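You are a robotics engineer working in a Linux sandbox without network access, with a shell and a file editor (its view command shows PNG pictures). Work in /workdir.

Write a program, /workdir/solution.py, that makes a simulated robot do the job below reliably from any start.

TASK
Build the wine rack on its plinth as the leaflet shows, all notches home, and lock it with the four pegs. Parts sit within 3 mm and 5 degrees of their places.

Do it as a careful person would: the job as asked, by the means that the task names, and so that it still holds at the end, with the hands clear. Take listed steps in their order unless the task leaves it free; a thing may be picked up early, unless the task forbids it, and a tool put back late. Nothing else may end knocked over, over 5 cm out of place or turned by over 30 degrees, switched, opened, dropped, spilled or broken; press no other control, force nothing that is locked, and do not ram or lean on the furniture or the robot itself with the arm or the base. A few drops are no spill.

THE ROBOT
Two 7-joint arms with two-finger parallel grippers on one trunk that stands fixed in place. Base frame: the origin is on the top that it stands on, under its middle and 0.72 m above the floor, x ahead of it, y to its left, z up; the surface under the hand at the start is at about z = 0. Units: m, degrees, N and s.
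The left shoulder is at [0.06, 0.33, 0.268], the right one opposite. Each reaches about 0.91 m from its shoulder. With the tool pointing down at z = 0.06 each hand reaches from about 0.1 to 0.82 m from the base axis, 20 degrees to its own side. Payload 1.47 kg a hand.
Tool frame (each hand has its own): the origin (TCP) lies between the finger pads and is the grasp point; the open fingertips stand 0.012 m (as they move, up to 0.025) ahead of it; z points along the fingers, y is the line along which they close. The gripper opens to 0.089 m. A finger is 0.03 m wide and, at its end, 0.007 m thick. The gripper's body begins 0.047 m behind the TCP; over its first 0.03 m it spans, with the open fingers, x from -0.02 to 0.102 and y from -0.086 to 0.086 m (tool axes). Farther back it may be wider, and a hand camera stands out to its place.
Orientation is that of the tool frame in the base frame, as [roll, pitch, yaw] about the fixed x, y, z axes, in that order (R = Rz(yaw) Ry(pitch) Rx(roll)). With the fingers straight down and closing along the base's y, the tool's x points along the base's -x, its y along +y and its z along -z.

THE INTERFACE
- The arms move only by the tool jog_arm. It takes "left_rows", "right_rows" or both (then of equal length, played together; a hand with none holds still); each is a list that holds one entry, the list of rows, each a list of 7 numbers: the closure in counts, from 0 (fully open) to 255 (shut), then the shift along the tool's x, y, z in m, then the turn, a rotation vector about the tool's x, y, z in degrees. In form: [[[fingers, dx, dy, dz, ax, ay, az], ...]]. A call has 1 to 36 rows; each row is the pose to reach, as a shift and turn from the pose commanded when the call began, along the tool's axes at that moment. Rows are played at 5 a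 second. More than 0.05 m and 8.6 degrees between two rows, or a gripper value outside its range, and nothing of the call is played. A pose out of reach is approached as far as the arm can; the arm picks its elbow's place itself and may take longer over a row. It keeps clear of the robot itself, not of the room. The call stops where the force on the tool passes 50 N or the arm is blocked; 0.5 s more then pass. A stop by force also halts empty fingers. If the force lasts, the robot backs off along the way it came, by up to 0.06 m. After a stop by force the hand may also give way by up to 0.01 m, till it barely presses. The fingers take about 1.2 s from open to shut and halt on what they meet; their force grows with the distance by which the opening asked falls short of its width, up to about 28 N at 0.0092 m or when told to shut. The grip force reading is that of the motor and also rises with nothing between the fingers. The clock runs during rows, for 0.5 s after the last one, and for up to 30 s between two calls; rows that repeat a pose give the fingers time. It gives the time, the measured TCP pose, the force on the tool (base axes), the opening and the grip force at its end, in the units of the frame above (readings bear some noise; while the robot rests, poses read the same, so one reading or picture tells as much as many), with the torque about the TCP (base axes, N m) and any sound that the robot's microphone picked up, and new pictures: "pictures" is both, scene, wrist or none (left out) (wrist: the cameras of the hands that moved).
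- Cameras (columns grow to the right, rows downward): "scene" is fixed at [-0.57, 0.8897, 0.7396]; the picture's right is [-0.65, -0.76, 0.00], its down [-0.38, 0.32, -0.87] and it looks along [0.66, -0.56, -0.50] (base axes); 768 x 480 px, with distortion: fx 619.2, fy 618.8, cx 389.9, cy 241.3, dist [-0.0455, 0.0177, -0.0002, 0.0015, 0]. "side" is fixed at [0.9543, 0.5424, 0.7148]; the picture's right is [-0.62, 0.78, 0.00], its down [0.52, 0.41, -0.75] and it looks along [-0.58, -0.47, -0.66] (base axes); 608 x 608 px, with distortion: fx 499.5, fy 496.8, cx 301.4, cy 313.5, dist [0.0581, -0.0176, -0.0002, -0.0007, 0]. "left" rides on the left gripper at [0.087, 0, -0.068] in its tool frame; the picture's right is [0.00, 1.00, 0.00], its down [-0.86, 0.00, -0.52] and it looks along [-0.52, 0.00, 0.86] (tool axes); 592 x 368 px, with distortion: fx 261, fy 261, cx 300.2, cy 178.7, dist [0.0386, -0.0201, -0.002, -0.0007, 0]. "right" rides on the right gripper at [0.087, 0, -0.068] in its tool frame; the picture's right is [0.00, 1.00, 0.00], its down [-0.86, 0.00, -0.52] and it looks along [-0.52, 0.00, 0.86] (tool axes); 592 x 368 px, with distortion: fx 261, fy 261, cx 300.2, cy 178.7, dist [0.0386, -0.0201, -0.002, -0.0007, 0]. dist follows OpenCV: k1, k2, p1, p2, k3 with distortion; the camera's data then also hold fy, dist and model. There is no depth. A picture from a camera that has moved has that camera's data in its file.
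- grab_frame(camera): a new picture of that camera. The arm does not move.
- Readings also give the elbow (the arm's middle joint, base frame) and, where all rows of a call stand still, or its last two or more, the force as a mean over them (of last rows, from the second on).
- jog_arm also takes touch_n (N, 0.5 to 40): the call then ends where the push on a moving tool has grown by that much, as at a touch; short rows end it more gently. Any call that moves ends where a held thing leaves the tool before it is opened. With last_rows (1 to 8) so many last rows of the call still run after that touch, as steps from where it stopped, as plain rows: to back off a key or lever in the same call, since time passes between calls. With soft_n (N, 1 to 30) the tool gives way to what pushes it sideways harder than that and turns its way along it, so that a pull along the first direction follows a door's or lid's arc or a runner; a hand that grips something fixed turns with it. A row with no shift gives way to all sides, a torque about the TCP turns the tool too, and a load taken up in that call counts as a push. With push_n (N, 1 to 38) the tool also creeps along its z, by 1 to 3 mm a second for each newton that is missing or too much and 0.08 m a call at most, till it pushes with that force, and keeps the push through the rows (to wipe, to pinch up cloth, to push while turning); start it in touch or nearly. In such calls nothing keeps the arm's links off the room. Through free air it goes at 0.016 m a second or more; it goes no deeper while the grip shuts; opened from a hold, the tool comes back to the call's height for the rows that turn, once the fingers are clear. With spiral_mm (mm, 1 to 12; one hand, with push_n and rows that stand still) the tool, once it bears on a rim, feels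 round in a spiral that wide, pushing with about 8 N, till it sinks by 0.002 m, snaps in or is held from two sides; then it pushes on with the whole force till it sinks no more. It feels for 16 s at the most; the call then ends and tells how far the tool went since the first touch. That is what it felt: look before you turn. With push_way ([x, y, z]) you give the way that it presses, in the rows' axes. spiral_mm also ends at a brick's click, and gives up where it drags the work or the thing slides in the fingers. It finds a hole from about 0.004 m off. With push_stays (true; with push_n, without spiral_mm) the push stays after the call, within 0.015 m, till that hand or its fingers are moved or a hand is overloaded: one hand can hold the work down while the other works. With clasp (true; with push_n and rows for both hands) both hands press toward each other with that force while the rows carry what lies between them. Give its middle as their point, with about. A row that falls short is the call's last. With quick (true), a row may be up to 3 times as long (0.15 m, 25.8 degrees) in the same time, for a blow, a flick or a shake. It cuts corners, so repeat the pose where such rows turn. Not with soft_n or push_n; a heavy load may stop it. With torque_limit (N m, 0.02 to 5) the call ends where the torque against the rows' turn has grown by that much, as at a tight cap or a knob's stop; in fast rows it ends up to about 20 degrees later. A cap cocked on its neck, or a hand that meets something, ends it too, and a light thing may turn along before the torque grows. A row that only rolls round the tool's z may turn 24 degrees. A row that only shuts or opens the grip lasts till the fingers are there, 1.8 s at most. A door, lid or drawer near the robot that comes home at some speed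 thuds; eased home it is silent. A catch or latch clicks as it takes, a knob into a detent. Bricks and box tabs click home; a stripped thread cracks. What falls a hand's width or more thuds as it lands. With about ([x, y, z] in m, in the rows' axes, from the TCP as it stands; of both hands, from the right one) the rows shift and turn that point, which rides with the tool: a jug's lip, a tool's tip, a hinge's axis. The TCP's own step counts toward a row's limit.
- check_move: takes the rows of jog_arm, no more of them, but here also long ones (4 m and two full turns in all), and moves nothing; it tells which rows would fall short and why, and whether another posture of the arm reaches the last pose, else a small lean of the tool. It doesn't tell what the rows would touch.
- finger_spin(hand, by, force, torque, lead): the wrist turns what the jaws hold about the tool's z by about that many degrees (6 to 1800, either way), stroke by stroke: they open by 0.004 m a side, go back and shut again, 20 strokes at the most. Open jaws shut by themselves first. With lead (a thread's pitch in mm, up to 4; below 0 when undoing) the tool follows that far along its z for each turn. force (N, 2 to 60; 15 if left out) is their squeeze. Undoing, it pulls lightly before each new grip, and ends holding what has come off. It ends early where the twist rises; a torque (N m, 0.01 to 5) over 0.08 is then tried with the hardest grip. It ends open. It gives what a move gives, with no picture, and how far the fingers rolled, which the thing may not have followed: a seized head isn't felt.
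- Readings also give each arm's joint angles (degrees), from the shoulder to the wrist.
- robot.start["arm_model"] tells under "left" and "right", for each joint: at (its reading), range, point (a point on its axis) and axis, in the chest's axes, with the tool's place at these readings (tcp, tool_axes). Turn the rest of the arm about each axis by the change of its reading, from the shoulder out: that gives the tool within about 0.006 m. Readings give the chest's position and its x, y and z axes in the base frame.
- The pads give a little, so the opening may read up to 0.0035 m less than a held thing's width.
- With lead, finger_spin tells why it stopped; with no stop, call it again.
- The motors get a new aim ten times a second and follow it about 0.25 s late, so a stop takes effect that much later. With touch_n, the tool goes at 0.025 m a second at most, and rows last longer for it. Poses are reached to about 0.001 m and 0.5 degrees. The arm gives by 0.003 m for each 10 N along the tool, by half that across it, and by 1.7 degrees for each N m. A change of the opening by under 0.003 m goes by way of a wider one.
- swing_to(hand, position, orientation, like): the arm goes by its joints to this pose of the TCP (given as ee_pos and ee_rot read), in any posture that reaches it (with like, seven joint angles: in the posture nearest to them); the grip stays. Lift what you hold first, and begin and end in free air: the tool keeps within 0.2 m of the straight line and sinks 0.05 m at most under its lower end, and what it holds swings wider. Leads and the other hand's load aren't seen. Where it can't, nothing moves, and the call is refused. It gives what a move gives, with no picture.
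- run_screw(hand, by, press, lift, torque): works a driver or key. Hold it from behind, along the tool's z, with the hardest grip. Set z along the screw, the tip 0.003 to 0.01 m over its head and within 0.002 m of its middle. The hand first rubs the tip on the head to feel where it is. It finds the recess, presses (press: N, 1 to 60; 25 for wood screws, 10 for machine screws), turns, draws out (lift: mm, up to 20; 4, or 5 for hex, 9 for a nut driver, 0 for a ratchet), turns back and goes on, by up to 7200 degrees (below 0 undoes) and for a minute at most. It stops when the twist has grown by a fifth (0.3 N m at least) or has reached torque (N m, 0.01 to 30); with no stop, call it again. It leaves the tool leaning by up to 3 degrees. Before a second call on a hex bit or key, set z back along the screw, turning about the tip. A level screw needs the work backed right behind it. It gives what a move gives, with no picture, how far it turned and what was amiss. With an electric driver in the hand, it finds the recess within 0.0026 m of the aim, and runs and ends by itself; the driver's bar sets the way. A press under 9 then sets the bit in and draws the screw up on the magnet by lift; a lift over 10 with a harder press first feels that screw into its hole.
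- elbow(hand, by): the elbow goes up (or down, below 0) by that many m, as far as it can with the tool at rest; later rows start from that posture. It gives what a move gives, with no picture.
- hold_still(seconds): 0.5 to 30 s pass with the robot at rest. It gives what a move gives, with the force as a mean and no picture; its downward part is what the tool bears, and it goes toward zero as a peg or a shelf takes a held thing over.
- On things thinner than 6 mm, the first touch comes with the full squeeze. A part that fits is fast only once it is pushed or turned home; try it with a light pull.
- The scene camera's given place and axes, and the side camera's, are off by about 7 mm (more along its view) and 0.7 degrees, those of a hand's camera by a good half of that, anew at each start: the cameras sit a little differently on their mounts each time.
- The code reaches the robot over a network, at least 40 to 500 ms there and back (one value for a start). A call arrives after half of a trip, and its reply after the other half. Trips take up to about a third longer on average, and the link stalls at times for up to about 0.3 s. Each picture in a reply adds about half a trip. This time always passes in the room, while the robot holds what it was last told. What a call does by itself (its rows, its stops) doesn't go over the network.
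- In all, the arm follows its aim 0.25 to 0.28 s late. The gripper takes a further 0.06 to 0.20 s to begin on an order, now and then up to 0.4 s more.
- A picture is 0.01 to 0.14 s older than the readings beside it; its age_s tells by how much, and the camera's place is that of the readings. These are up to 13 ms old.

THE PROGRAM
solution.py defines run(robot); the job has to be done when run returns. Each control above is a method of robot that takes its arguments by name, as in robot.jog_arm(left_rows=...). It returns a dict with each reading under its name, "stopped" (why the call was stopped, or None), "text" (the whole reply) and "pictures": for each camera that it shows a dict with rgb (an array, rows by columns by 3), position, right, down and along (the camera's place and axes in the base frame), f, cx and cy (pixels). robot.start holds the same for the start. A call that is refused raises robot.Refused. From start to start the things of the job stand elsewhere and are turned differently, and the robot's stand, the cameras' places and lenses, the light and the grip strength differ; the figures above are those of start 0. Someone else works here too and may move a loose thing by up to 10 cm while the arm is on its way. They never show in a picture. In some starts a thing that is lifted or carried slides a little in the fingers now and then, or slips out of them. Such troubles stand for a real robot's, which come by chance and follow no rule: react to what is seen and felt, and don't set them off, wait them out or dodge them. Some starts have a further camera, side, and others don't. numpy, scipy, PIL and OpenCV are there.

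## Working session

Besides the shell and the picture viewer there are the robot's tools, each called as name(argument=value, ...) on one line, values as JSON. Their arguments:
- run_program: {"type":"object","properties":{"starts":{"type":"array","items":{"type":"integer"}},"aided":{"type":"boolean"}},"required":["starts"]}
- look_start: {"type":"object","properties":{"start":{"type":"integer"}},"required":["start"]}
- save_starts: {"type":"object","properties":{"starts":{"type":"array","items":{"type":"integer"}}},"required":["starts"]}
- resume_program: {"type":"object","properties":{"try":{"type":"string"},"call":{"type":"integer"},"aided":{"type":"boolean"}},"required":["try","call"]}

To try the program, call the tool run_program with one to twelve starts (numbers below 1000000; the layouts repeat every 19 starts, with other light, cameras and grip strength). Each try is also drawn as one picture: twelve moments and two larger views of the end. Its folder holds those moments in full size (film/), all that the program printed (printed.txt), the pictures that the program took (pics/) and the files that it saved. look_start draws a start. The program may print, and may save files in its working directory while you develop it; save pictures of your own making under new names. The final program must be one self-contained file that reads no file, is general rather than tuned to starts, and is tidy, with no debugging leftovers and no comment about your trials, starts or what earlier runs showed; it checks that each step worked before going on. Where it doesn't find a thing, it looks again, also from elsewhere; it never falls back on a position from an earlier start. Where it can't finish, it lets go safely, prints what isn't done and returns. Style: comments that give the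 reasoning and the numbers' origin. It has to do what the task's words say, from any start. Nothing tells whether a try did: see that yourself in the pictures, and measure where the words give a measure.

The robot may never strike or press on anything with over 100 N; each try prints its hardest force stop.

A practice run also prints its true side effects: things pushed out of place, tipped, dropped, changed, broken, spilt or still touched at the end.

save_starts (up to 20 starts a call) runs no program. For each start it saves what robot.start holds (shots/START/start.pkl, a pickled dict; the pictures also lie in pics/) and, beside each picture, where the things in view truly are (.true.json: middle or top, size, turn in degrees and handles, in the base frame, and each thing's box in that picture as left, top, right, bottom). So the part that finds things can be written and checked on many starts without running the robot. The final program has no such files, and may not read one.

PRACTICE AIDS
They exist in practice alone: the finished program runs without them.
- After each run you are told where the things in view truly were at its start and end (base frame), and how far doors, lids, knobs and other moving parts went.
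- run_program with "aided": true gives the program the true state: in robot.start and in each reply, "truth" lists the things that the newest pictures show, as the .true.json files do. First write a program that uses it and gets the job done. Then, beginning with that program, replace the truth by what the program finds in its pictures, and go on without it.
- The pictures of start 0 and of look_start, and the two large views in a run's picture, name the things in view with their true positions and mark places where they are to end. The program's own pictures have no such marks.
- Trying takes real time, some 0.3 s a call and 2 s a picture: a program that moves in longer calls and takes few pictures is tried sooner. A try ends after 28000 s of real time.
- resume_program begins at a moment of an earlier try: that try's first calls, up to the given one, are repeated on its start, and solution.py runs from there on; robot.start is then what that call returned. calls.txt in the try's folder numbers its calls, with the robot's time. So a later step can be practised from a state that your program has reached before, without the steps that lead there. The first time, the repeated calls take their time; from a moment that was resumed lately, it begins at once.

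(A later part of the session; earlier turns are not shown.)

```bash
cd /workdir && cat src/55_find.py src/60_watch.py
```

```text
# ---------------------------------------------------------------- finding things from scratch

class Map:
    """Level slices through a box of the room, on which the pictures are laid and averaged.

    What really lies at a slice's height falls on the same place in all pictures; all else is smeared."""

    UNSEEN = 0.3

    def __init__(self, frame, half, cell):
        self.cell, self.shape = cell, tuple(8 * math.ceil(h / cell / 4) for h in half[::-1])
        self.frame = frame @ shift(*((1 - np.array(self.shape[::-1])) * cell / 2))
        rows, columns = np.indices(np.array(self.shape) // 8 + 2) * 8 - 4.5
        self.coarse = np.stack([columns * cell, rows * cell, 0 * rows], -1)

    def slice(self, views, images, masks, z, unseen=UNSEEN):
        total, count = np.full(self.shape, 0.3 * unseen, np.float32), np.full(self.shape, 0.3, np.float32)
        for view, image, mask in zip(views, images, masks):
            pixels = view.project(self.coarse + z * Z, self.frame)[0].astype(np.float32)
            pixels = np.ascontiguousarray(cv2.resize(pixels, None, fx=8, fy=8)[8:-8, 8:-8])
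            seen = cv2.remap(mask, pixels, None, cv2.INTER_NEAREST)
            total += seen * cv2.remap(image, pixels, None, cv2.INTER_LINEAR)
            count += seen
        return total / count

    def place(self, row, column, yaw=0.0):
        return self.frame @ flat(column * self.cell, row * self.cell, 0, yaw)


def rim_probes(shape, stance, cell):
    """Pairs of points just inside and outside a thing's rim as seen from above, at the height of its top there."""
    if shape is LEAFLET:  # its rim is that of the slanted board
        rim = [(s * 0.2115, h, s, 0) for s in (-1, 1) for h in np.linspace(0.02, 0.285, 10)]
        rim += [(x, 0.1525 + s * 0.1525, 0, s) for s in (-1, 1) for x in np.linspace(-0.19, 0.19, 12)]
        points, outward = np.moveaxis(np.reshape(rim, (-1, 2, 2)) @ np.array([X, LEAFLET_UP]), 1, 0)
        return points - 0.012 * outward, points + 0.018 * outward
    corners = apply(stance, box_corners(shape.boxes))
    lows, highs = corners.min(1), corners.max(1)
    low, high = lows.min(0)[:2], highs.max(0)[:2]
    inner, outer = [], []
    for axis, side in itertools.product((0, 1), (-1, 1)):
        length = (high - low)[1 - axis]
        for along in np.linspace(-1, 1, round(math.sqrt(length / 0.0004))) * (length / 2 - 1.6 * cell):
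            point, out = (low + high) / 2, side * np.eye(2)[axis]
            point[1 - axis] += along
            point += out * ((high - low) / 2 - 1.6 * cell)
            under = ((lows[:, :2] <= point) & (point <= highs[:, :2])).all(1)
            if under.any():
                inner.append((*point, highs[under, 2].max()))
                outer.append((*(point + out * 3.8 * cell), highs[under, 2].max()))
    return np.array(inner), np.array(outer)


def candidates(shape, views, frame, half, known, stance=np.eye(4), count=12):
    """The likeliest poses of a thing within a rectangle, best first, with their scores (1 would be perfect)."""
    cell = {LEAFLET: 0.006, PLINTH: 0.005, **{holder: 0.004 for holder in HOLDERS}}.get(shape, 0.0025)
    inner, outer = rim_probes(shape, stance, cell)
    middle = apply(stance, shape.middle) * (1, 1, 0)
    probes = np.vstack([inner, outer]) - middle
    span = np.linalg.norm(probes[:, :2], axis=1).max()
    area = Map(frame, np.array(half) + span + 2 * cell, cell)
    raised = 0.003 * (shape in LAYERS)  # a part stands on the table or 6 mm higher, in a holder
    heights, level = np.unique(np.round((probes[:, 2] + raised) / (3 * cell)) * 3 * cell, return_inverse=True)
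    images, masks = [v.lit(shape.colour) for v in views], [v.mask_without(known, 0.001) for v in views]
    volume = np.array([area.slice(views, images, masks, z) for z in heights])
    likely = volume[np.unique(level[:len(inner)])].max(0) > (0.25 if shape in HOLDERS else 0.35)
    border = math.ceil(span / cell) + 1
    rows, columns = np.array(np.nonzero(likely[border:-border, border:-border])) + border
    starts, values = rows * area.shape[1] + columns, volume.ravel()
    best, best_yaw = np.zeros(len(rows)), np.zeros(len(rows))
    for yaw in np.arange(0, 360 if shape is LEAFLET or stance[2, 2] < 0.5 else 180, math.degrees(2.4 * cell / span)):
        steps = np.round(apply(turn(Z, yaw), probes)[:, :2] / cell).astype(int)
        steps = (level * area.shape[0] + steps[:, 1]) * area.shape[1] + steps[:, 0]
        hopeful = np.flatnonzero(values.take(starts[:, None] + steps[:len(inner):6]).mean(1) > 0.3)
        found = values.take(starts[hopeful, None] + steps)
        score = found[:, :len(inner)].mean(1) - found[:, len(inner):].mean(1)
        better = hopeful[score > best[hopeful]]
        best[better], best_yaw[better] = score[score > best[hopeful]], yaw
    out = []
    while len(out) < count and len(best) and best.max() > 0.15:
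        i = best.argmax()
        where = area.place(rows[i], columns[i], best_yaw[i])
        out.append((shift(z=raised) @ where @ shift(*-middle) @ stance, best[i]))
        local = apply(turn(Z, -best_yaw[i]), np.c_[columns - columns[i], rows - rows[i], 0 * rows] * cell)
        best[(abs(local[:, :2]) < abs(probes[:, :2]).max(0)).all(1)] = 0
    return out


def find_bench(views):
    """The rectangle that holds the most table top and the least green or floor, turned so that green lies where
    the partition and the wall are."""
    area = Map(shift(0.45, 0, 0), (1.4, 1.4), 0.01)
    masks = [v.clear for v in views]
    green = area.slice(views, [v.colour("green") for v in views], masks, 0, 0)
    top = area.slice(views, [sum(v.colour(c) for c in ("table", "yellow", "red")) for v in views], masks, 0, 0)
    size, best = area.shape[0], (0, None)
    for yaw in range(0, 180, 2):
        turned = cv2.getRotationMatrix2D(((size - 1) / 2,) * 2, yaw, 1)
        sums = cv2.blur(cv2.warpAffine(top - 3 * green, turned, (size, size)), (131, 79))  # half the floor is pale
        _, score, _, at = cv2.minMaxLoc(sums)
        if score > best[0]:
            column, row = cv2.invertAffineTransform(turned) @ (*at, 1)
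            best = score, area.place(row, column, yaw)
    if best[0] < 0.25:
        return None
    beyond = np.array([(x, 0.44, 0) for x in np.linspace(-0.6, 0.6, 25)] + [(0.72, y, 0) for y in np.linspace(-0.35, 0.35, 15)])
    return max((best[1], best[1] @ turn(Z, 180)),
               key=lambda t: sample(green, apply(inverse(area.frame) @ t, beyond)[:, :2] / area.cell).mean())


def peg_candidates(views, frame, half, known):
    """Pegs may lie, lean or stand, so a head is sought first, as a yellow ball, and then the shaft's way from it."""
    area = Map(frame, np.array(half) + 0.02, 0.0025)
    images, heights = [v.colour("yellow") for v in views], np.arange(0.009, 0.056, 0.007)
    # A yellow thing, or the leaflet's drawing of one, misleads from any height; others hide only what is lower.
    alike = [b for b in known if b.shape.colour == "yellow" or b.shape is LEAFLET]
    masks = [v.mask_without(alike, 0.002) & [v.mask_without(known, 0, z + 0.002) for z in heights] for v in views]
    radius = np.hypot(*np.mgrid[-7:8, -7:8]) * area.cell
    disc, ring = radius < 0.0075, (radius > 0.0125) & (radius < 0.0175)
    kernel = (disc / disc.sum() - ring / ring.sum()).astype(np.float32)
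    heads = np.array([cv2.filter2D(area.slice(views, images, level, z, 0.1), -1, kernel)
                      for z, level in zip(heights, zip(*masks))])
    score = heads.max(0)
    peaks = np.argwhere((score > 0.25) & (score == cv2.dilate(score, np.ones((9, 9)))))
    ways = np.array([(math.cos(a) * math.cos(b), math.sin(a) * math.cos(b), math.sin(b))
                     for b in np.radians(np.arange(-88, 30, 8)) for a in np.arange(0, 6.28, 0.12 / math.cos(b))])
    out = []
    for row, column in sorted(peaks, key=lambda at: -score[tuple(at)])[:16]:
        head = apply(area.place(row, column), heights[heads[:, row, column].argmax()] * Z)
        if any(body.distance(head[None])[0] < 0.002 for body in known):
            continue
        shafts = head + ways[:, None] * np.linspace(0.014, 0.042, 8)[:, None]
        total, count, level = 0.0, 0.6, abs(shafts[..., 2:] - heights).argmin(-1)
        for view, image, mask in zip(views, images, masks):
            pixels, (middle, depth) = view.project(shafts)[0], view.project(head[None])
            seen = mask.take(np.ravel_multi_index((level, *np.moveaxis(pixels + 0.5, -1, 0)[::-1].astype(int)), mask.shape, "clip"))
            seen = seen * (np.linalg.norm(pixels - middle, axis=-1) > 0.011 * view.focal[0] / depth)
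            total, count = total + seen * sample(image, pixels), count + seen
        merit = (total / count).mean(1) - 20 * np.maximum(-0.002 - shafts[:, -1, 2], 0)  # no tip under the table
        for body in known:
            if body.distance(head[None])[0] < 0.045:
                inside = body.distance(shafts).min(1) < -0.003
                standing = (ways[:, 2] < -0.99) * (body.shape is BLOCK)  # in a hole of the block, with its shaft unseen
                merit = np.where(inside, 0.6 * standing, merit)
        way = ways[merit.argmax()]
        across = unit(np.cross(Z, way))
        where = pose(head + 0.0065 * way, np.c_[across, np.cross(-way, across), -way])
        out.append((where, min(merit.max(), score[row, column])))
    return sorted(out, key=lambda item: -item[1])


# ---------------------------------------------------------------- looking about

FLAT = play(15, 15, 0.2, 0.1, 0.1, 5)  # a thing that lies flat on the table
PROPPED = play(10, 10, 3, 1.5, 2.5, 4)  # a part, which may rest on a holder with one end
ANYHOW = play(5, 5, 5, 15, 15, 1)
KIT = {LEAFLET: 1, PLINTH: 1, PANEL: 4, RAIL: 6, RUNNER: 2, BAR: 2, BLOCK: 1, **dict.fromkeys(HOLDERS, 1), PEG: 4}


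def freedom(shape):
    return ANYHOW if shape is PEG else PROPPED if shape in LAYERS else FLAT


def resting(body):
    """Weights for seeing once more a thing whose height and lean are known."""
    return about(play(10, 10, 0.5, 0.5, 0.5, 5), pose(rotation=body.pose[:3, :3]))


def stances(shape):
    """The ways in which a thing can rest on the table: a board on either edge or either face."""
    if shape not in LAYERS:
        return [np.eye(4)]
    return [np.eye(4), shift(z=THICK / 2) @ turn(X, 90), shift(z=shape.high[2]) @ turn(X, 180)][:2 if shape is PANEL else 3]


class Watcher(Mover):
    """Takes pictures with the hands' cameras and keeps the list of bodies true to them."""

    def __init__(self, robot):
        super().__init__(robot)
        self.cameras = {h: Camera() for h in HANDS}
        self.views = []  # those taken since a thing was last moved
        self.bench = None

    def all(self, shape):
        return [body for body in self.bodies if body.shape is shape]

    @property
    def plinth(self):
        return self.all(PLINTH)[0]

    def look(self, hand):
        picture = self.robot.grab_frame(camera=hand)["pictures"][hand]
        behind_wrist = (self.arm_balls[hand][1] < 4).sum()
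        centres, radii, _ = self.balls(other(hand), self.joints(other(hand)))
        balls = np.vstack([self.fixed[hand], np.c_[centres[0], radii], self.balls_now(hand)[:behind_wrist]])
        view = View(picture, self.cameras[hand], self.tool(hand), self.gap(hand), balls)
        self.views.append(view)
        for holder, load in self.held.items():
            if load:
                load[0].pose = (view.tool if holder == hand else self.tool(holder)) @ load[1]
        return view

    def visible(self):
        return [body for body in self.bodies if body.shape in KIT]

    def measure(self, body, views, weights, reach=6):
        """Fits a body to fresh views. If they don't show it near where it should be, it is left as it was."""
        before = body.pose
        match = fit({body: (before, weights)}, views, self.visible(), reach)[body]
        self.note("  measure", body.shape.name, *match, inverse(before) @ body.pose)
        seen = match.share > 0.42 and match.weakest > 0.25 and match.count >= 15  # a good fit has 0.6 and 0.45
        if not seen:
            body.pose = before
        return seen

    def viewpoints(self, hand, points, sights, skip):
        """Postures with a free sight on some points, whose middle then lies 10 degrees over the picture's, clear of
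        the fingers. A sight is the heading and the tilt of the view, a turn of the picture, and a distance."""
        mount, middle = self.cameras[hand].mount, np.mean(points, 0)
        lean = math.degrees(math.asin(-mount[0, 2])) - 10
        for heading, tilt, roll, distance in sights:
            slant = turn(Z, heading) @ turn(Y, -tilt) @ turn(Z, roll)
            tool = slant @ DOWN @ turn(Y, lean)
            eye = middle + distance * slant[:3, 2]
            tool[:3, 3] = eye - tool[:3, :3] @ mount[:3, 3]
            q = self.arms[hand].posture(tool)
            if q is None or abs(q[4]) > 100 or self.clearance(hand, q, load=self.held[hand])[0] < 0.025:
                continue
            lines = np.linspace(eye, points, 16)[:-2].reshape(-1, 3)
            gaps = [body.distance(lines).min() for body in self.bodies if body.shape.colour and body not in skip]
            if min(*gaps, between_balls(lines[None], np.zeros(len(lines)), self.fixed[hand])[0]) > 0.008:
                yield q, eye

    def look_at(self, point, distance, roll=0, tilts=(0, 20, 35, 50), hands=None, skip=()):
        """A view of a point from about that far, by the nearer hand if it can; None if there is no way."""
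        for hand in hands or sorted(HANDS, key=lambda h: np.linalg.norm(point - self.arms[h].shoulder)):
            outward = math.degrees(math.atan2(*(point - self.arms[hand].shoulder)[1::-1]))
            sights = [(outward + bearing, tilt, roll + more - bearing, distance) for tilt in tilts
                      for bearing in ((0, 50, -50, 100, -100) if tilt else (0,)) for more in (0, 40, -40, 80, -80, 180)]
            for q, eye in itertools.islice(self.viewpoints(hand, point[None], sights, skip), 3):
                with contextlib.suppress(Trouble):
                    self.go(hand, q, sight=np.c_[np.linspace(eye, point, 5)[:4], np.linspace(0.05, 0.4 * distance, 4)])
                    return self.look(hand)
        return None

    def stand_by(self, hand, points, normal, postures):
        """Has the other hand watch some points along a normal while this one goes through some postures.

        A hand's own camera looks along what it holds and can't tell a slide from a tilt; from the side, both show.
        Returns whether there was a place to watch from."""
        watcher, heading = other(hand), math.degrees(math.atan2(normal[1], normal[0]))
        centres, radii, on_arm = self.balls(hand, postures, load=self.held[hand])
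        swept = np.c_[centres.reshape(-1, 3), np.tile(radii, len(centres))]
        arm = np.c_[centres[0], radii][:on_arm]
        options = sorted(itertools.product((0, 22, -22, 40, -40, 55, -55), (62, 50, 74, 38), (0, 90, -90, 180), (0.27, 0.35, 0.46, 0.6)),
                         key=lambda o: (o[0] / 35) ** 2 + ((o[1] - 62) / 22) ** 2 + abs(o[2]) / 400 + o[3] / 0.1)
        sights = [(heading + side + o[0], *o[1:]) for o in options for side in (0, 180)]
        tries = 0
        for q, eye in self.viewpoints(watcher, points, sights, [self.held[hand][0]] + [b for b in self.bodies if b.base]):
            lines = np.linspace(eye, points, 12).reshape(1, -1, 3)
            if between_balls(*self.balls(watcher, q)[:2], swept)[0] > 0.04 and between_balls(lines, np.zeros(lines.shape[1]), arm)[0] > 0.01:
                with contextlib.suppress(Trouble):
                    self.go(watcher, q, yields=False)
                    return True
                tries += 1
                if tries > 3:
                    break
        return False

    # ---- the first survey

    def find_room(self):
        """Finds the bench, and with it the wall. Till then the hands only rise and turn where they are."""
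        for hand in HANDS:
            self.slide(hand, max(0.42 - self.tool(hand)[2, 3], 0.01) * Z, gap=OPEN, pace=0.04)
        for lean in (0, -25):  # the second round looks farther out
            for hand in HANDS:
                centre, arm = self.tool(hand)[:3, 3], self.arms[hand]
                postures = [arm.posture(flat(*centre, yaw) @ DOWN @ turn(Y, lean), self.joints(hand)) for yaw in (180, 90, -90, 0)]
                postures = sorted((q for q in postures if q is not None), key=lambda q: q[6] * -np.sign(self.joints(hand)[6]))
                for q in postures:
                    if self.clearance(hand, self.steps(self.joints(hand), q), idle=True).min() > 0.01:
                        self._swing(hand, self.joints(hand), q)
                        self.look(hand)
            for camera in self.cameras.values():
                camera.learn_table([view for view in self.views if view.camera is camera] or self.views)
            where = find_bench(self.views)
            if where is not None:
                self.bench = Body(BENCH, where)
                fit({self.bench: (where, FLAT)}, self.views, [], 12)
                self.bodies.append(self.bench)
                return
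        raise Trouble("the bench was not found")

    def scan(self, number):
        """Pictures of the whole bench from about 0.42 m; each round takes them from other places and sides."""
        step = (0, 0.08, -0.08)[number % 3]
        spots = [apply(self.bench.pose, (x + step, y * (-1) ** i + step / 2, 0))
                 for i, x in enumerate((-0.46, -0.16, 0.14, 0.44)) for y in (-0.19, 0.13)]
        for i, spot in enumerate(spots):
            self.look_at(spot, 0.44, (60, -60, 150)[(i + number) % (3 if number else 2)])

    def adopt(self, shape, views, frame, half):
        """Adds the things of a kind that are still missing, as far as the views show them within a rectangle."""
        known = [b for b in self.lying_about() if shape is PEG or b.shape not in HOLDERS]
        lost = [b for b in self.lost if b.shape is shape]
        if shape is PEG:
            found = peg_candidates(views, frame, half, known)
        else:
            found = [c for stance in stances(shape)[:3 if lost else 1]
                     for c in candidates(shape, views, frame, half, known, stance, KIT[shape] + 2)]
        if shape is HOLDERS[2] and self.all(PANEL):  # the panels hide most of their holder, so it is sought under them
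            middle = np.mean([panel.middle for panel in self.all(PANEL)], 0)
            found.append((flat(*middle[:2], 0, yaw_of(self.all(PANEL)[0].pose) + 90), 0.3))
        # Real things score 0.45 or more and 0.6 of their marks find an edge; holders are dark and mostly covered.
        least_score, least_share = (0.2, 0.35) if shape in HOLDERS + (LEAFLET,) else (0.35, 0.58 if shape is PEG else 0.45)
        for where, score in sorted(found, key=lambda c: -c[1]):
            if len(self.all(shape)) >= KIT[shape] or score < least_score:
                break
            body = Body(shape, where)
            if self.overlaps(body):
                continue
            first = shape is PLINTH and not any(camera.known for camera in self.cameras.values())
            share, count, _ = fit({body: (where, freedom(shape))}, views, known, 5 if shape in LAYERS else 9, first)[body]
            self.note("found", body, score, share, count)
            if share > least_share and count >= 30 and not self.overlaps(body):
                if lost:  # it stays the same body, with what is built on it and what is known of it
                    found_again = min(lost, key=lambda b: np.linalg.norm(b.middle - body.middle))
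                    found_again.pose, body = body.pose, found_again
                    lost.remove(body)
                    self.lost.remove(body)
                self.bodies.append(body)

    def note(self, *what):
        pass

    def overlaps(self, body):
        """Whether the core of a body lies inside one that it could be mistaken for."""
        core = apply(body.pose, body.shape.balls[:, :3] if body.shape in LAYERS + (PEG,) else body.shape.boxes.mean(2))
        return any(b.distance(core).min() < (0 if b.shape is PEG else -0.002) for b in self.lying_about()
                   if b is not body and (b.shape.colour == "grey") == (body.shape.colour == "grey"))

    def lying_about(self):
        """The things on the bench that are in neither hand."""
        held = [load[0] for load in self.held.values() if load]
        return [b for b in self.visible() if b not in held and b.base not in self.lost]

    def settle(self, views):
        """Fits all things and both cameras' mounts together."""
        seen = [b for b in self.bodies if b.shape.colour]
        priors = {b: (flat(*b.pose[:2, 3], 0, yaw_of(b.pose)) if freedom(b.shape) is FLAT else b.pose, freedom(b.shape)) for b in seen}
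        return fit(priors, views, seen, 5, cameras=True)

    def survey(self):
        """Finds every thing of the job. Till then the arms keep above the tallest there could be."""
        unseen = Body(Shape("unseen", None, [], [(0.215, 2, -2, 2, -1, 0.275), (-2, 2, -2, 2, -1, 0.12)]), np.eye(4))
        self.bodies.append(unseen)
        self.find_room()
        for number in range(3):
            self.scan(number)
            for shape, count in KIT.items():
                if len(self.all(shape)) < count:
                    self.adopt(shape, self.views, self.bench.pose, (0.65, 0.39))
                    if shape in (PLINTH, BLOCK) and self.all(PLINTH):
                        self.settle(self.views)
            missing = [shape.name for shape, count in KIT.items() if len(self.all(shape)) < count and shape.colour != "grey"]
            if not missing:
                break
        if not self.all(LEAFLET) or not self.all(PLINTH):
            raise Trouble("not found: " + ", ".join(missing))
        self.bodies.remove(unseen)
        # The mounts' turn and shift can only be told apart with near pictures too, taken from opposite sides.
        for hand in HANDS:
            ends = [apply(self.plinth.pose, (s * 0.12, 0, PLINTH_TOP)) for s in (-1, 1)]
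            end = min(ends, key=lambda point: np.linalg.norm(point - self.arms[hand].shoulder))
            for roll, tilts in ((80, (0, 20, 35, 50)), (-100, (0, 20, 35, 50)), (180, (35, 50))):
                self.look_at(end, 0.21, roll, tilts, [hand])
        self.settle(self.views)
        for camera in self.cameras.values():
            camera.known = True

    # ---- things that are not where they were

    def review(self):
        """Fits the loose things to the latest views, and gives up as lost those that should show there and don't."""
        for body in self.lying_about():
            if body.base is None and body.shape in LAYERS + (PLINTH, PEG):
                before = body.pose
                share, count, weakest = fit({body: (before, resting(body))}, self.views, self.visible(), 4)[body]
                self.note("  review", body, share, count, weakest, inverse(before) @ body.pose)
                if count < 60:
                    body.pose = before
                elif share < 0.4 or weakest < 0.2:
                    body.pose = before
                    self.lose(body)

    def search(self):
        """Looks for the lost things: from three sides around where the first was last known, then all over the bench."""
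        centre, self.views = self.lost[0].middle * (1, 1, 0), []
        for number in range(4):
            if number:
                self.scan(number - 1)
            else:
                for angle in (0, 120, 240):
                    self.look_at(centre + 0.08 * np.array([cosd(angle), sind(angle), 0]), 0.36, angle / 2 - 60)
            self.review()
            for shape in KIT:
                if any(body.shape is shape for body in self.lost):
                    self.adopt(shape, self.views, *((self.bench.pose, (0.65, 0.39)) if number else (shift(*centre), (0.22, 0.22))))
            if not self.lost:
                return
        raise Trouble("not found again: " + ", ".join(body.shape.name for body in self.lost))
```

```bash
cd /workdir && cat src/70_plan.py
```

```text
# ---------------------------------------------------------------- how to take a thing and where to put it

# `before` and `after` are the tool's pose in the thing's frame before and after the fingers have shut: a thing that
# is gripped askew turns into line with the pads. `gap` is the opening to come with.
Grip = collections.namedtuple("Grip", "cost before after gap")
Pick = collections.namedtuple("Pick", "hand body grip approach back lift rise")
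Put = collections.namedtuple("Put", "target postures gap")

PAD = 0.015  # half a finger's width
# How high over a part's lower side the fingertips stay: over the table, and for a runner over its 7 mm groove.
TIP_HEIGHT = {RAIL: 0.005, RUNNER: 0.010, BAR: 0.007, PANEL: 0.073}


def grip_width(shape):
    return 2 * PEG_RADIUS if shape is PEG else THICK


@functools.lru_cache(None)
def board_grips(shape, raised):
    """Grips from above on a standing part, the best first.

    Pitch, along the part, lengthens the reach for nothing. Roll does so too, but tips the part toward the hand,
    for which there is little room between the lugs of a holder (`raised`)."""
    places = {0: 0, 0.0445: 1.5, 0.0891: 3, 0.125: 7} if shape is RAIL else {0: 0, 0.016: 0.7, 0.032: 2, 0.048: 6}
    rolls = (0,) if shape is PANEL else (0, 6, 12) if raised else (0, 10, 18, 26, 34)
    grips = []
    for x, roll, pitch, flip, gap in itertools.product(
            {s * x for x in places for s in (-1, 1)}, {s * r for r in rolls for s in (-1, 1)},
            (0, 12, 24, 36, 48, -12, -24, -36), (0, 180), (0.030, 0.023, 0.019)):
        top = shape.boxes[abs(shape.boxes[:, 0].mean(1) - x) <= np.ptp(shape.boxes[:, 0], axis=1) / 2, 2, 1].max()
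        opening = gap + 0.02 * abs(sind(roll))
        tips = max(TIP_HEIGHT[shape], top - 0.033, 0.003 + (opening / 2 + 0.007) * abs(sind(roll))) + PAD * abs(sind(pitch))
        if top - tips < 0.011:
            continue
        pivot = flat(x, 0, (top + tips) / 2, flip)
        hold = shift(z=(tips - top) / 2) @ DOWN @ turn(Y, pitch) @ shift(z=-tip_ahead(THICK))
        cost = places[abs(x)] + (abs(pitch) / 18) ** 1.5 + (pitch < 0) + abs(roll) / 3 + ((0.030 - gap) / 0.006) ** 2
        grips.append(Grip(cost + 0.15 / (top - tips) * 0.2, pivot @ turn(X, roll) @ hold, pivot @ hold, opening))
    return sorted(grips, key=lambda grip: grip.cost)


def peg_grips(peg):
    """Grips across a peg's head, the best first.

    The lowest corner of the pads goes up to 6.5 mm below the head's middle, which is 8.5 mm over the table, and the
    head into the middle of the pads' width at that height. For the sake of reach or room the pads may close askew,
    on the head's two rims. That is firm enough to carry the peg to a better place."""
    axis, head = peg.pose[:3, 2], apply(peg.pose, 0.006 * Z)
    lying, heading, to_peg = axis[2] < 0.6, math.degrees(math.atan2(axis[1], axis[0])), inverse(peg.pose)
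    grips = []
    for yaw, roll in itertools.product(range(0, 360, 12), (0, 7, -7, 13, -13) if lying else (0, 12, -12, 24, -24)):
        frame = flat(*head, heading + yaw) @ turn(X, roll) @ DOWN
        skew = abs(math.degrees(math.asin(frame[:3, 1] @ axis)))
        if skew > (50 if lying else 6):
            continue
        for pitch, gap in itertools.product((0, 12, 24, 36, 48, -12, -24), (0.034, 0.027)):
            deepest = min(0.0065, 0.007 - lying * (gap / 2 + 0.007) * abs(sind(roll)))
            for depth in (deepest, deepest - 0.0025):
                if depth > 0.002:
                    inward = min(depth / math.tan(2 * math.radians(max(abs(pitch), 1))), PAD)
                    side = np.sign(pitch)
                    tool = frame @ shift(-side * inward, 0, depth) @ turn(Y, pitch) @ shift(side * PAD, 0, -tip_ahead(0.018))
                    cost = (abs(pitch) / 15) ** 1.5 + abs(roll) / 7 + (skew > 6) * (9 + skew / 6) + 2 * (gap < 0.03)
                    grips.append(Grip(cost + 0.02 / depth - 3, to_peg @ tool, to_peg @ tool, gap))
    return sorted(grips, key=lambda grip: grip.cost)


def firm(shape, hold):
    """Whether a hold (the tool's pose in the thing's frame) will do for building in, and not just for carrying."""
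    if shape is PEG:
        return abs(hold[2, 1]) < sind(8)
    return abs(hold[0, 3]) < 0.11  # from farther out, the arm's half degree moves a rail's far notch by over 2 mm


# `slot` is a part's pose in the plinth's frame. It first meets its seat `entry` above that and is let go at `release`.
Place = collections.namedtuple("Place", "number layer shape slot entry release")


def rack_places():
    """All places in the leaflet's order. Each joint takes up the depth of two notches."""
    places, z = [], GROOVE_FLOOR
    for layer, shape in enumerate(LAYERS):
        slots = [flat(0, s * SIDE_SPAN, z, 0) if shape is RAIL else flat(s * RAIL_SPAN, 0, z, 90) for s in (-1, 1)]
        places += [(layer, shape, slot, 2 * NOTCH_DEPTH if layer else PLINTH_TOP - z, 0.0) for slot in slots]
        z += shape.high[2] - 2 * NOTCH_DEPTH
    # A peg is let go 16 mm short of home, when it is through the bar and the pads are still clear of that.
    places += [(len(LAYERS), PEG, slot @ shift(s * SIDE_SPAN, 0, BAR.high[2]), PEG_SHAFT, 0.016) for slot in slots for s in (-1, 1)]
    return [Place(number, *place) for number, place in enumerate(places)]


PLACES = rack_places()
HOVER = 0.028  # over the first touch: the room kept on the way, and a little more


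def stance(shape):
    """How a thing rests on the table: a part stands, a peg lies on the rim of its head and on its tip."""
    return shift(z=0.0089) @ turn(Y, 82.5) if shape is PEG else np.eye(4)


class Planner(Watcher):
    """Finds grips and postures for taking a thing and putting it somewhere."""

    def __init__(self, robot):
        super().__init__(robot)
        self.caught = {}  # parts that held on when lifted, and the end by which they did

    def snug(self, hand, tools, gap, near=None, skip=()):
        """Postures for tool poses close to things, or None if the arm doesn't reach or the hand doesn't fit.

        All balls are grown by about a quarter, which leaves 1 mm at the pads and 14 mm at the arm."""
        balls, arm = hand_balls(gap), self.arms[hand]
        wrists = apply_all(tools, -arm.length * Z[None])[:, 0]
        if np.linalg.norm(wrists - arm.shoulder, axis=1).max() > 0.72:  # 0.645 of arm and 0.076 of the wrist's crank
            return None
        centres, radii = apply_all(tools, balls[:, :3]), balls[:, 3] * 1.27
        if self.gaps(centres, radii, skip).min() < 0 or between_balls(centres, radii, self.fixed[hand]).min() < 0:
            return None
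        for first in sorted(arm.postures(tools[0]), key=lambda q: abs(q[4]) if near is None else abs(q - near).sum())[:2]:
            postures = self.line_postures(hand, tools, first)
            if postures is None or any(h == hand and abs(postures - q).max(1).min() < 12 for h, q in self.shunned):
                continue
            if self.clearance(hand, postures, gap, skip=skip, grow=1.27).min() >= 0:
                return postures
        return None

    def plan_pick(self, hand, body, grip):
        """Comes in along the fingers, and lifts till the thing is clear of its neighbours."""
        at, load = body.pose @ grip.before, (body, inverse(grip.after))
        if self.snug(hand, [at], grip.gap) is None:
            return None
        for back in (0.075, 0.11, 0.15):
            approach = self.snug(hand, [at @ shift(z=-d) for d in np.linspace(0, back, round(back / 0.018) + 1)], grip.gap)
            if approach is None:
                return None
            if self.clearance(hand, approach[-1], grip.gap)[0] > 0.02:
                break
        else:
            return None
        outline = apply(body.pose, body.shape.balls[:, :3])
        tops = [apply(b.pose, box_corners(b.shape.boxes))[..., 2].max() for b in self.bodies
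                if b is not body and b.base is None and b.shape in KIT and b.shape is not LEAFLET and b.distance(outline).min() < 0.05]
        height = max([0.02] + tops) + 0.035 - outline[:, 2].min()
        around = [body] + [b for b in self.all(BLOCK) if body.shape is PEG]  # a peg may stand in a hole of the block
        inward = unit((self.arms[hand].shoulder - at[:3, 3]) * (1, 1, 0))
        for rise in (height * Z, height * Z + 0.02 * inward, height * Z - 0.02 * inward, 0.6 * height * Z,
                     0.01 * Z - back * at[:3, 2]):
            tools = [shift(*(rise * share)) @ at for share in np.linspace(0, 1, 6)]
            lift = self.snug(hand, tools[1:], THICK, approach[0], [body])
            if lift is None:
                continue
            carried = self.gaps(apply_all([t @ load[1] for t in tools[1:]], body.shape.balls[:, :3]), body.shape.balls[:, 3], around)
            if carried.min() > -0.003 and self.clearance(hand, lift[-1], THICK, load)[0] > 0.015:
                return Pick(hand, body, grip, approach[::-1], back, lift, rise)
        return None

    def plan_put(self, hand, load, target, above, near=None):
        """Comes straight down from `above`, opens and leaves along the fingers."""
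        body, in_hand = load
        at, width = target @ inverse(in_hand), grip_width(body.shape)
        down = self.snug(hand, [shift(z=z) @ at for z in (0, above / 2, above)], width, near, [body])
        if down is None or self.clearance(hand, down[-1], width, load)[0] < 0.008:
            return None
        for gap in (width + 0.016, width + 0.008):
            away = self.snug(hand, [at @ shift(z=-d) for d in (0, 0.03, 0.06)], gap, down[0], [body])
            if away is not None:
                return Put(target, np.vstack([down[::-1], away]), gap)
        return None

    def best_put(self, hand, load, targets, above):
        """Of several places, or turns of one, the one with the least contorted arm."""
        options = [(self.arms[hand].posture(shift(z=above) @ target @ inverse(load[1])), target) for target in targets]
        options = sorted((option for option in options if option[0] is not None), key=lambda option: strain(option[0]))
        return next(filter(None, (self.plan_put(hand, load, target, above) for _, target in options)), None)

    def picks(self, bodies):
        """All ways to take one of some things, the best grips first."""
        options = []
        for body in bodies:
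            grips = peg_grips(body) if body.shape is PEG else board_grips(body.shape, body.pose[2, 3] > 0.0045)
            if body in self.caught:  # pulled from anywhere else, it would only tilt and jam harder
                end = apply(inverse(body.pose), self.caught[body])[0]
                grips = [grip._replace(cost=grip.cost + 200 * abs(grip.after[0, 3] - end)) for grip in grips]
            options += [(hand, body, grip) for hand in HANDS for grip in grips]
        return sorted(options, key=lambda option: option[2].cost)

    def plan_move(self, bodies, targets, above):
        """The easiest pick of one of the things with which one of the targets can be reached, or None."""
        puts, found, worst = {}, [], np.inf
        for hand, body, grip in self.picks([body for body in bodies if body not in self.caught]):
            if grip.cost > worst or len(found) > 7:
                break
            key = hand, grip.after.round(4).tobytes()
            pick = puts.get(key, True) and firm(body.shape, grip.after) and self.plan_pick(hand, body, grip)
            if pick and key not in puts:
                puts[key] = self.best_put(hand, (body, inverse(grip.after)), targets, above)
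            if pick and puts[key]:
                found.append((grip.cost + strain(pick.approach[-1]) + strain(puts[key].postures[0]), pick))
                worst = min(worst, found[-1][0] - 0.5)
        return min(found, key=lambda item: item[0])[1] if found else None

    def spots(self, body, near):
        """Free places on the table for a thing to wait, the handiest first. Each is a list of its turns there."""
        grid = apply(self.bench.pose, [(x, y, 0) for x in np.arange(-0.6, 0.61, 0.04) for y in np.arange(-0.32, 0.33, 0.04)])
        reach = np.array([np.linalg.norm((grid - arm.shoulder)[:, :2], axis=1) for arm in self.arms.values()])
        awkward = np.maximum(abs(reach - 0.46) - 0.14, 0)  # from 0.32 to 0.60 m a hand can take any turn
        merit = awkward.min(0) + 0.3 * awkward.max(0) + 0.05 * np.linalg.norm(grid - near, axis=1)
        from_rack = self.plinth.distance(grid + 0.01 * Z)
        merit += np.maximum(0.16 - from_rack, 0)  # the finished rack is as tall as the hand and wrist are long
        balls = body.shape.balls
        taken = []
        for point in grid[np.argsort(merit)]:
            if all(np.linalg.norm(point - other_point) > 0.06 for other_point in taken):
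                turns = [flat(*point[:2], 0, yaw) @ stance(body.shape) for yaw in range(0, 360, 30)]
                centres = apply_all(turns, balls[:, :3])
                free = self.gaps(centres, balls[:, 3], (body, self.bench)) > 0.03
                free &= between_balls(centres, balls[:, 3], self.fixed["left"]) > 0.06
                free &= (abs(apply(inverse(self.bench.pose), centres)[..., :2]) < (0.61, 0.35)).all((1, 2))
                if free.any():
                    taken.append(point)
                    yield [where for where, ok in zip(turns, free) if ok]

    def plan_wait(self, body, holds, useful):
        """One of some holds (hand, pose in it), a pose on the table that passes the test `useful`, and the put there."""
        for turns in itertools.islice(self.spots(body, body.middle), 25):
            tests = 0
            for where in turns:
                for hand, in_hand in holds:
                    put = self.plan_put(hand, (body, in_hand), laid(body.shape, where, in_hand), 0.06)
                    if put and strain(put.postures[0]) < 2.5:
                        if useful(where):
                            return hand, in_hand, where, put
                        tests += 1
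                        break
                if tests > 2:
                    break
        return None


def laid(shape, where, in_hand):
    """The pose in which a thing is let go to rest at `where`: 2 mm higher, or as much as keeps the pads off the table.

    A peg may be rolled at will, so the hand is made as upright as can be."""
    if shape is not PEG:
        return shift(z=0.002) @ where
    down, fingers = -where[2, :3], in_hand[2, :3]  # both in the peg's axes
    target = where @ turn(Z, math.degrees(math.atan2(down[1], down[0]) - math.atan2(fingers[1], fingers[0])))
    lowest = apply(target @ inverse(in_hand), box_corners(finger_boxes(0.034)[:2]))[..., 2].min()
    return shift(z=np.clip(0.003 - lowest, 0.002, 0.015)) @ target


def strain(q):
    """How awkward a posture is: elbow stretched or folded, forearm rolled, wrist straight, last joint near its end."""
    return max(45 - q[3], q[3] - 150, 0) / 10 + abs(q[4]) / 90 + max(35 - abs(q[5]), 0) / 15 + max(abs(q[6]) - 140, 0) / 20
```

```bash
cd /workdir && cat src/80_work.py src/85_build.py
```

```text
# ---------------------------------------------------------------- taking and putting

IN_PADS = play(4, 0.3, 4, 0.4, 3, 0.4)  # in the tool's axes: a thing may slide and turn between the pads, no more
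SHIFTED = play(1, 1, 0.4, 0.1, 0.1, 0.3)  # the plinth, which is loose
SEATED = play(0.4, 0.4, 0.3, 0.4, 0.1, 0.2)  # what the play in the notches allows
HOME = 0.002  # a part counts as home within this; on a notch's edge it stands 10 mm higher


class Worker(Planner):
    """Takes things and puts them down or into the rack, checking each step."""

    def __init__(self, robot):
        super().__init__(robot)
        self.built = {}  # number of a place: the body in it

    def take(self, pick):
        """Comes down on a thing in stages, looking at it before each, and lifts it."""
        hand, body, grip = pick[:3]
        self.note("take", hand, body, grip.cost, grip.before, grip.gap)
        self.withdraw(hand)
        if abs(self.gap(hand) - grip.gap) > 0.002:
            self.step(hand, gap=grip.gap)
        self.go(hand, pick.approach[0], then=[*pick.approach, *pick.lift])
        self.views = []
        for distances, options in (((0.05,), {"pace": 0.015}), ((0.018, 0), {"pace": 0.005, "touch_n": 5})):
            self.look(hand)
            if not self.measure(body, self.views, resting(body), 9):
                self.lose(body)
                raise Trouble("the %s is not where it was" % body)
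            at = body.pose @ grip.before
            stopped = self.creep(hand, at, -at[:3, 2], distances, **options)
        miss = untwist(inverse(at) @ self.tool(hand))
        self.note("  down", stopped, twist(miss), self.force(hand))
        if np.linalg.norm(miss[:3]) > 0.003:
            self.shunned.append((hand, pick.approach[0]))
            self.lose(body)
            raise Trouble("the fingers did not get to the %s: %s" % (body, stopped))
        self.step(hand, gap=0, rest=1)
        miss = untwist(inverse(at) @ self.tool(hand))
        self.note("  shut", self.gap(hand), self.last[hand + "_grip_force"], twist(miss), self.force(hand))
        if not -0.005 < self.gap(hand) - grip_width(body.shape) < 0.005:
            self.step(hand, gap=grip.gap, rest=1)
            self.lose(body)
            raise Trouble("the fingers did not shut on the %s" % body)
        # The pads bring the thing into their middle plane; within that plane it stays where it was.
        self.held[hand] = body, inverse(grip.after @ twist(miss * (1, 0, 1, 0, 1, 0)))
        self.views = []
        self.lift(pick)

    def lift(self, pick):
        """Lifts by feel. No part weighs over 2 N, so more pull or a strong torque means that it is caught on something.

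        It is then put back, to be pulled off from right over the catch. A notch that sits on a holder's lug takes 14 N."""
        hand, body, start = pick.hand, pick.body, self.tool(pick.hand)
        freeing = self.caught.pop(body, None) is not None
        for rise in (0.012 * unit(pick.rise), pick.rise):
            stopped = self.line(hand, shift(*rise) @ start, pace=0.005, touch_n=22 if freeing else 7)
            tipping = self.torque(hand) @ body.pose[:3, 1]
            self.note("  lift", stopped, self.gap(hand), self.force(hand), tipping)
            if not freeing and abs(tipping) > 0.35 or stopped and self.force(hand)[2] < -4:
                break
        else:
            return
        self.line(hand, start, pace=0.005, touch_n=25)
        self.release(hand, pick.grip.gap)
        self.lose(body)
        self.caught[body] = apply(body.pose, np.sign(tipping) * body.shape.high[0] * X)
        raise Trouble("the %s is caught on something" % body)

    def align(self, hand, place, slot, watched):
        """Measures the held thing and its seat in the same pictures, so that the cameras' errors drop out."""
        body, in_hand = self.held[hand]
        views = [self.look(other(hand))] if watched else []
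        views.append(self.look(hand))
        if not self.measure(self.plinth, views, SHIFTED):
            self.lose(self.plinth)
            raise Trouble("the rack is not where it was")
        weights = about(IN_PADS, in_hand)
        self.measure(body, views[:1], weights, 12)
        if not self.measure(body, views, weights, 5) and body.shape is not PEG:  # the fingers may hide most of a peg
            raise Trouble("the %s is not seen in the hand" % body.shape.name)
        self.held[hand] = body, inverse(views[-1].tool) @ body.pose
        self.note("  in hand", in_hand, self.held[hand][1])
        return self.seat(place, slot, views)

    def seat(self, place, slot, views):
        """Where a thing has to go: the plinth's groove, the notches of the two parts under it, or a bar's hole."""
        seat = self.plinth.pose @ slot
        offsets = []
        for number in [p.number for p in PLACES if p.layer == place.layer - 1]:
            part = self.built[number]
            planned = part.pose
            span = RAIL_SPAN if part.shape is RAIL else SIDE_SPAN
            notch = min(((s * span, 0, part.shape.high[2]) for s in (-1, 1)), key=lambda n: np.linalg.norm(apply(planned, n) - seat[:3, 3]))
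            if place.shape is not PEG or np.linalg.norm(apply(planned, notch) - seat[:3, 3]) < 0.03:
                self.measure(part, views, SEATED, 4)
                offsets.append([apply(inverse(seat) @ where, notch) for where in (planned, part.pose)])
                part.pose = planned
        if not offsets:
            return seat
        planned, found = np.moveaxis(offsets, 1, 0)
        yaw = math.degrees(np.ptp(planned[:, 0]) and np.diff(found[:, 1])[0] / np.diff(planned[:, 0])[0])
        return seat @ flat(*(found - planned).mean(0), yaw)

    def release(self, hand, gap, leave=True):
        body, in_hand = self.held[hand]
        body.pose, self.held[hand], self.views = self.tool(hand) @ in_hand, None, []
        self.step(hand, gap=gap, rest=1)
        if leave:
            self.step(hand, shift(z=-0.06), pace=0.015)

    def height(self, hand, seat):
        return (self.tool(hand) @ self.held[hand][1])[2, 3] - seat[2, 3]

    def log(self, tag, hand, seat, *more):
        self.note("  " + tag, inverse(seat) @ self.tool(hand) @ self.held[hand][1], self.force(hand), self.torque(hand), *more)

    def sink(self, hand, seat):
        """Lowers what the hand holds till it bears on something. Returns whether it is then home."""
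        way = self.tool(hand)[:3, :3].T @ Z * -(self.height(hand, seat) + 0.005)
        stopped = self.step(hand, pose(way), pace=0.002, touch_n=7)
        self.log("sink", hand, seat, bool(stopped))
        return self.height(hand, seat) < HOME

    def wiggle(self, hand, seat, radius):
        """Pushes down lightly and moves the thing about in a small loop, till the notches' lead-ins take it."""
        to_tool = inverse(self.tool(hand))
        centre = shift(z=self.height(hand, seat)) @ seat @ inverse(self.held[hand][1])
        loop = [shift(radius * cosd(a), radius * sind(a)) for a in range(0, 361, 45)] + [np.eye(4)] * 3
        stopped = self.jog(hand, [untwist(to_tool @ move @ centre) for move in loop], push_n=4, push_way=(-to_tool[:3, 2]).tolist())
        self.log("wiggle", hand, seat, stopped)

    def insert(self, hand, place, seat):
        self.creep(hand, seat @ inverse(self.held[hand][1]), Z, place.entry - place.release + np.array([0.014, 0.007, 0.002]), pace=0.006)
        self.log("creep", hand, seat)
        for radius in (0.001, 0.0018):
            if self.sink(hand, seat):
                return True
            self.wiggle(hand, seat, radius)
        return self.sink(hand, seat)

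    def fit_in(self, hand, place, put):
        body = self.held[hand][0]
        slot = inverse(self.plinth.pose) @ put.target
        self.note("fit", hand, place.shape.name, slot, put.postures[0])
        self.go(hand, put.postures[0], then=put.postures)
        end = 0 if body.shape is PEG else body.shape.high[0] - 0.02
        points = apply(put.target, [(x, 0, place.entry + 0.02 if end else -0.01) for x in (-end, end)])
        watched = self.stand_by(hand, points, self.tool(hand)[:3, 1], put.postures)
        self.note("  watched", watched, self.joints(other(hand)))
        for _ in range(3):
            seat = self.align(hand, place, slot, watched)
            if self.insert(hand, place, seat):
                break
            self.slide(hand, (place.entry - place.release + HOVER - self.height(hand, seat)) * Z, pace=0.008)
        else:
            raise Trouble("the %s does not go in" % body.shape.name)
        self.release(hand, put.gap, leave=body.shape is not PEG)
        body.base, body.on_base = self.plinth, shift(z=-place.release) @ slot
        self.built[place.number] = body
        felt = body.shape is PEG and self.press(hand, body)
        views = [self.look(h) for h in HANDS if watched or h == hand]
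        self.measure(self.plinth, views, SHIFTED)
        if not felt:
            self.check(place.number, views)
        else:
            before = body.pose; self.measure(body, views, play(2, 2, 8, 2, 3, 1), 12); body.pose = before

    def press(self, hand, peg):
        """Pushes a peg home with the lower edge of the shut fingers, 3 mm past the middle of its head.

        Returns whether they met it at the right height."""
        tool = self.tool(hand)
        edge = np.array([-math.copysign(PAD, tool[2, 0]), 0, tip_ahead(0)])
        over = apply(peg.pose, PEG_HEAD * Z) + 0.003 * tool[:3, 2] * (1, 1, 0)
        at = pose(over - tool[:3, :3] @ edge, tool[:3, :3])
        clear = at[2, 3] - tool[2, 3] + 0.022  # over the head, should it have stayed where it was let go
        self.slide(hand, clear * Z, pace=0.01)
        self.line(hand, shift(z=0.022) @ at, gap=0, pace=0.002, rest=2)
        stopped = self.line(hand, shift(z=-0.006) @ at, pace=0.002, touch_n=10)
        self.note("  press", stopped, inverse(at) @ self.tool(hand), (self.tool(hand) - at)[2, 3], self.force(hand))
        home = bool(stopped) and abs(self.tool(hand)[2, 3] - at[2, 3]) < 0.004
        self.slide(hand, 0.02 * Z, pace=0.01)
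        self.step(hand, shift(z=-0.05), gap=0.03, pace=0.015)
        return home

    def check(self, number, views):
        """Makes sure that a built part is home at both ends. If it isn't, it counts as loose again."""
        body = self.built[number]
        planned = body.pose
        seen = self.measure(body, views, play(2, 2, 8, 2, 3, 1), 12)
        ends = apply(inverse(planned) @ body.pose, np.outer((-1, 1), body.shape.high * X))
        if seen and abs(ends[:, 2]).max() < HOME + 0.0005:
            body.pose = planned
            return
        body.base, body.pose = None, body.pose
        del self.built[number]
        if not seen:
            self.lose(body)
        raise Trouble("the %s is not home" % body)

    def set_down(self, hand, where, put):
        """Lowers what the hand holds to rest at `where`, by feel, and looks at how it came to rest."""
        body = self.held[hand][0]
        self.note("set down", hand, body.shape.name, put.target)
        self.go(hand, put.postures[0], then=put.postures)
        at = put.target @ inverse(self.held[hand][1])
        stopped = self.creep(hand, at, Z, (0.02, -0.002), pace=0.004, touch_n=3)
        self.log("down", hand, put.target, stopped)
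        self.release(hand, put.gap)
        body.pose = where
        if not self.measure(body, [self.look(hand)], resting(body), 12):
            self.lose(body)
            raise Trouble("the %s is not where it was put" % body)


# ---------------------------------------------------------------- the job

class Builder(Worker):
    """Works through the leaflet one step at a time, each chosen from how things stand."""

    def __init__(self, robot):
        super().__init__(robot)
        self.peg_spots = []  # where a peg can still be taken when the rack stands

    def open_places(self):
        """The empty places of the lowest layer that has any."""
        empty = [place for place in PLACES if place.number not in self.built]
        return [place for place in empty if place.layer == empty[0].layer]

    def loose(self, shape):
        return [body for body in self.lying_about() if body.shape is shape and body.base is None]

    def targets(self, places):
        """The poses in which a part may be let go at some places, and from how high it comes."""
        turns = range(0, 360, 30) if places[0].shape is PEG else (0, 180)
        poses = [shift(z=p.release) @ self.plinth.pose @ p.slot @ turn(Z, a) for p in places for a in turns]
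        return poses, places[0].entry - places[0].release + HOVER

    @contextlib.contextmanager
    def finished(self):
        """Plans in the room as it will be when only the pegs are left."""
        bodies = self.bodies
        self.bodies = [b for b in bodies if b.shape not in LAYERS]
        self.bodies += [Body(p.shape, self.plinth.pose @ p.slot, self.plinth) for p in PLACES if p.shape is not PEG]
        try:
            yield
        finally:
            self.bodies = bodies

    def test_of_spots(self, shape):
        """A test of whether a thing that waits at some pose can be brought from there to its place."""
        places = [p for p in PLACES if p.shape is shape and p.number not in self.built]
        targets = self.targets([p for p in places if p.layer == places[0].layer])
        room = self.finished if shape is PEG else contextlib.nullcontext
        body, grips, tried = Body(shape, stance(shape)), [], set()
        with room():
            for hand, _, grip in self.picks([body]):
                key = hand, grip.after.round(4).tobytes()
                if firm(shape, grip.after) and key not in tried and len(grips) < 10:
                    if all(h != hand or apart(g.after, grip.after)[1] > 5 for h, g in grips):
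                        tried.add(key)
                        grips += [(hand, grip)] * bool(self.best_put(hand, (body, inverse(grip.after)), *targets))

        def useful(where):
            body.pose = where
            with room():
                return any(self.plan_pick(hand, body, grip) for hand, grip in grips)
        return useful

    def plan_relay(self, bodies):
        """A pick with which one of the things can be put where it is easier to get, or None."""
        for body in bodies:
            picks = []
            for hand, _, grip in self.picks([body]):
                upright = laid(body.shape, stance(body.shape), inverse(grip.after)) @ grip.after
                if upright[2, 2] < -0.55 and all(p.hand != hand or apart(p.grip.before, grip.before)[1] > 25 for p in picks):
                    picks += filter(None, [self.plan_pick(hand, body, grip)])
                    if len(picks) > 4:
                        break
            holds = [(pick.hand, inverse(pick.grip.after)) for pick in picks]
            wait = holds and self.plan_wait(body, holds, self.test_of_spots(body.shape))
            if wait:
                return next(pick for pick, hold in zip(picks, holds) if hold[1] is wait[1])
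        return None

    def walled_in(self):
        """The pegs that the finished rack would keep the hands from."""
        pegs = []
        with self.finished():
            for peg in self.loose(PEG):
                if not any(apart(peg.pose, spot)[0] < 0.003 for spot in self.peg_spots):
                    if any(self.plan_pick(*option) for option in self.picks([peg]) if firm(PEG, option[2].after)):
                        self.peg_spots.append(peg.pose)
                    else:
                        pegs.append(peg)
        return pegs

    def deliver(self, hand):
        """Builds in what a hand holds or, if that can't be done now or with this grip, puts it down."""
        (body, in_hand), places = self.held[hand], self.open_places()
        ready = body.shape is places[0].shape and firm(body.shape, inverse(in_hand))
        put = ready and self.best_put(hand, self.held[hand], *self.targets(places))
        if put:
            place = min(places, key=lambda p: apart(self.plinth.pose @ p.slot, put.target)[0])
            return self.fit_in(hand, place, put)
        wait = self.plan_wait(body, [(hand, in_hand)], self.test_of_spots(body.shape))
        wait = wait or self.plan_wait(body, [(hand, in_hand)], lambda where: True)
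        if wait is None:
            raise Trouble("no place to put the %s down" % body.shape.name)
        return self.set_down(hand, *wait[2:])

    def on_rack(self):
        """The loose things that lie on the plinth or on what is built on it."""
        local = {body: apply(inverse(self.plinth.pose) @ body.pose, body.shape.balls[:, :3])
                 for shape in {*LAYERS, PEG} for body in self.loose(shape)}
        return [body for body, points in local.items() if (abs(points[:, :2]) < PLINTH.high[:2]).all(1).any()]

    def advance(self):
        """Does the next thing that needs doing."""
        if self.lost:
            return self.search()
        for hand in HANDS:
            if self.held[hand]:
                return self.deliver(hand)
        places = self.open_places()
        due, in_the_way = self.loose(places[0].shape), self.on_rack()
        pick = self.plan_move([body for body in due if body in in_the_way], *self.targets(places))
        pick = pick or self.plan_relay(in_the_way) or places[0].shape is not PEG and self.plan_relay(self.walled_in())
        pick = pick or self.plan_move(due, *self.targets(places)) or self.plan_relay(due)
        if not pick:
            self.shunned = []
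            raise Trouble("no way to bring a %s to its place" % places[0].shape.name)
        return self.take(pick)

    def build(self):
        """Goes on till all is built, or till one part has met with 6 setbacks or taken 30 steps."""
        most = steps = setbacks = 0
        while len(self.built) < len(PLACES):
            try:
                self.advance()
            except Trouble as trouble:
                setbacks += 1
                if setbacks >= 6:
                    raise
                print("Setback:", trouble)
            steps += 1
            if len(self.built) > most:
                most, steps, setbacks, self.shunned = len(self.built), 0, 0, []
            if steps >= 30:
                raise Trouble("no headway")
```

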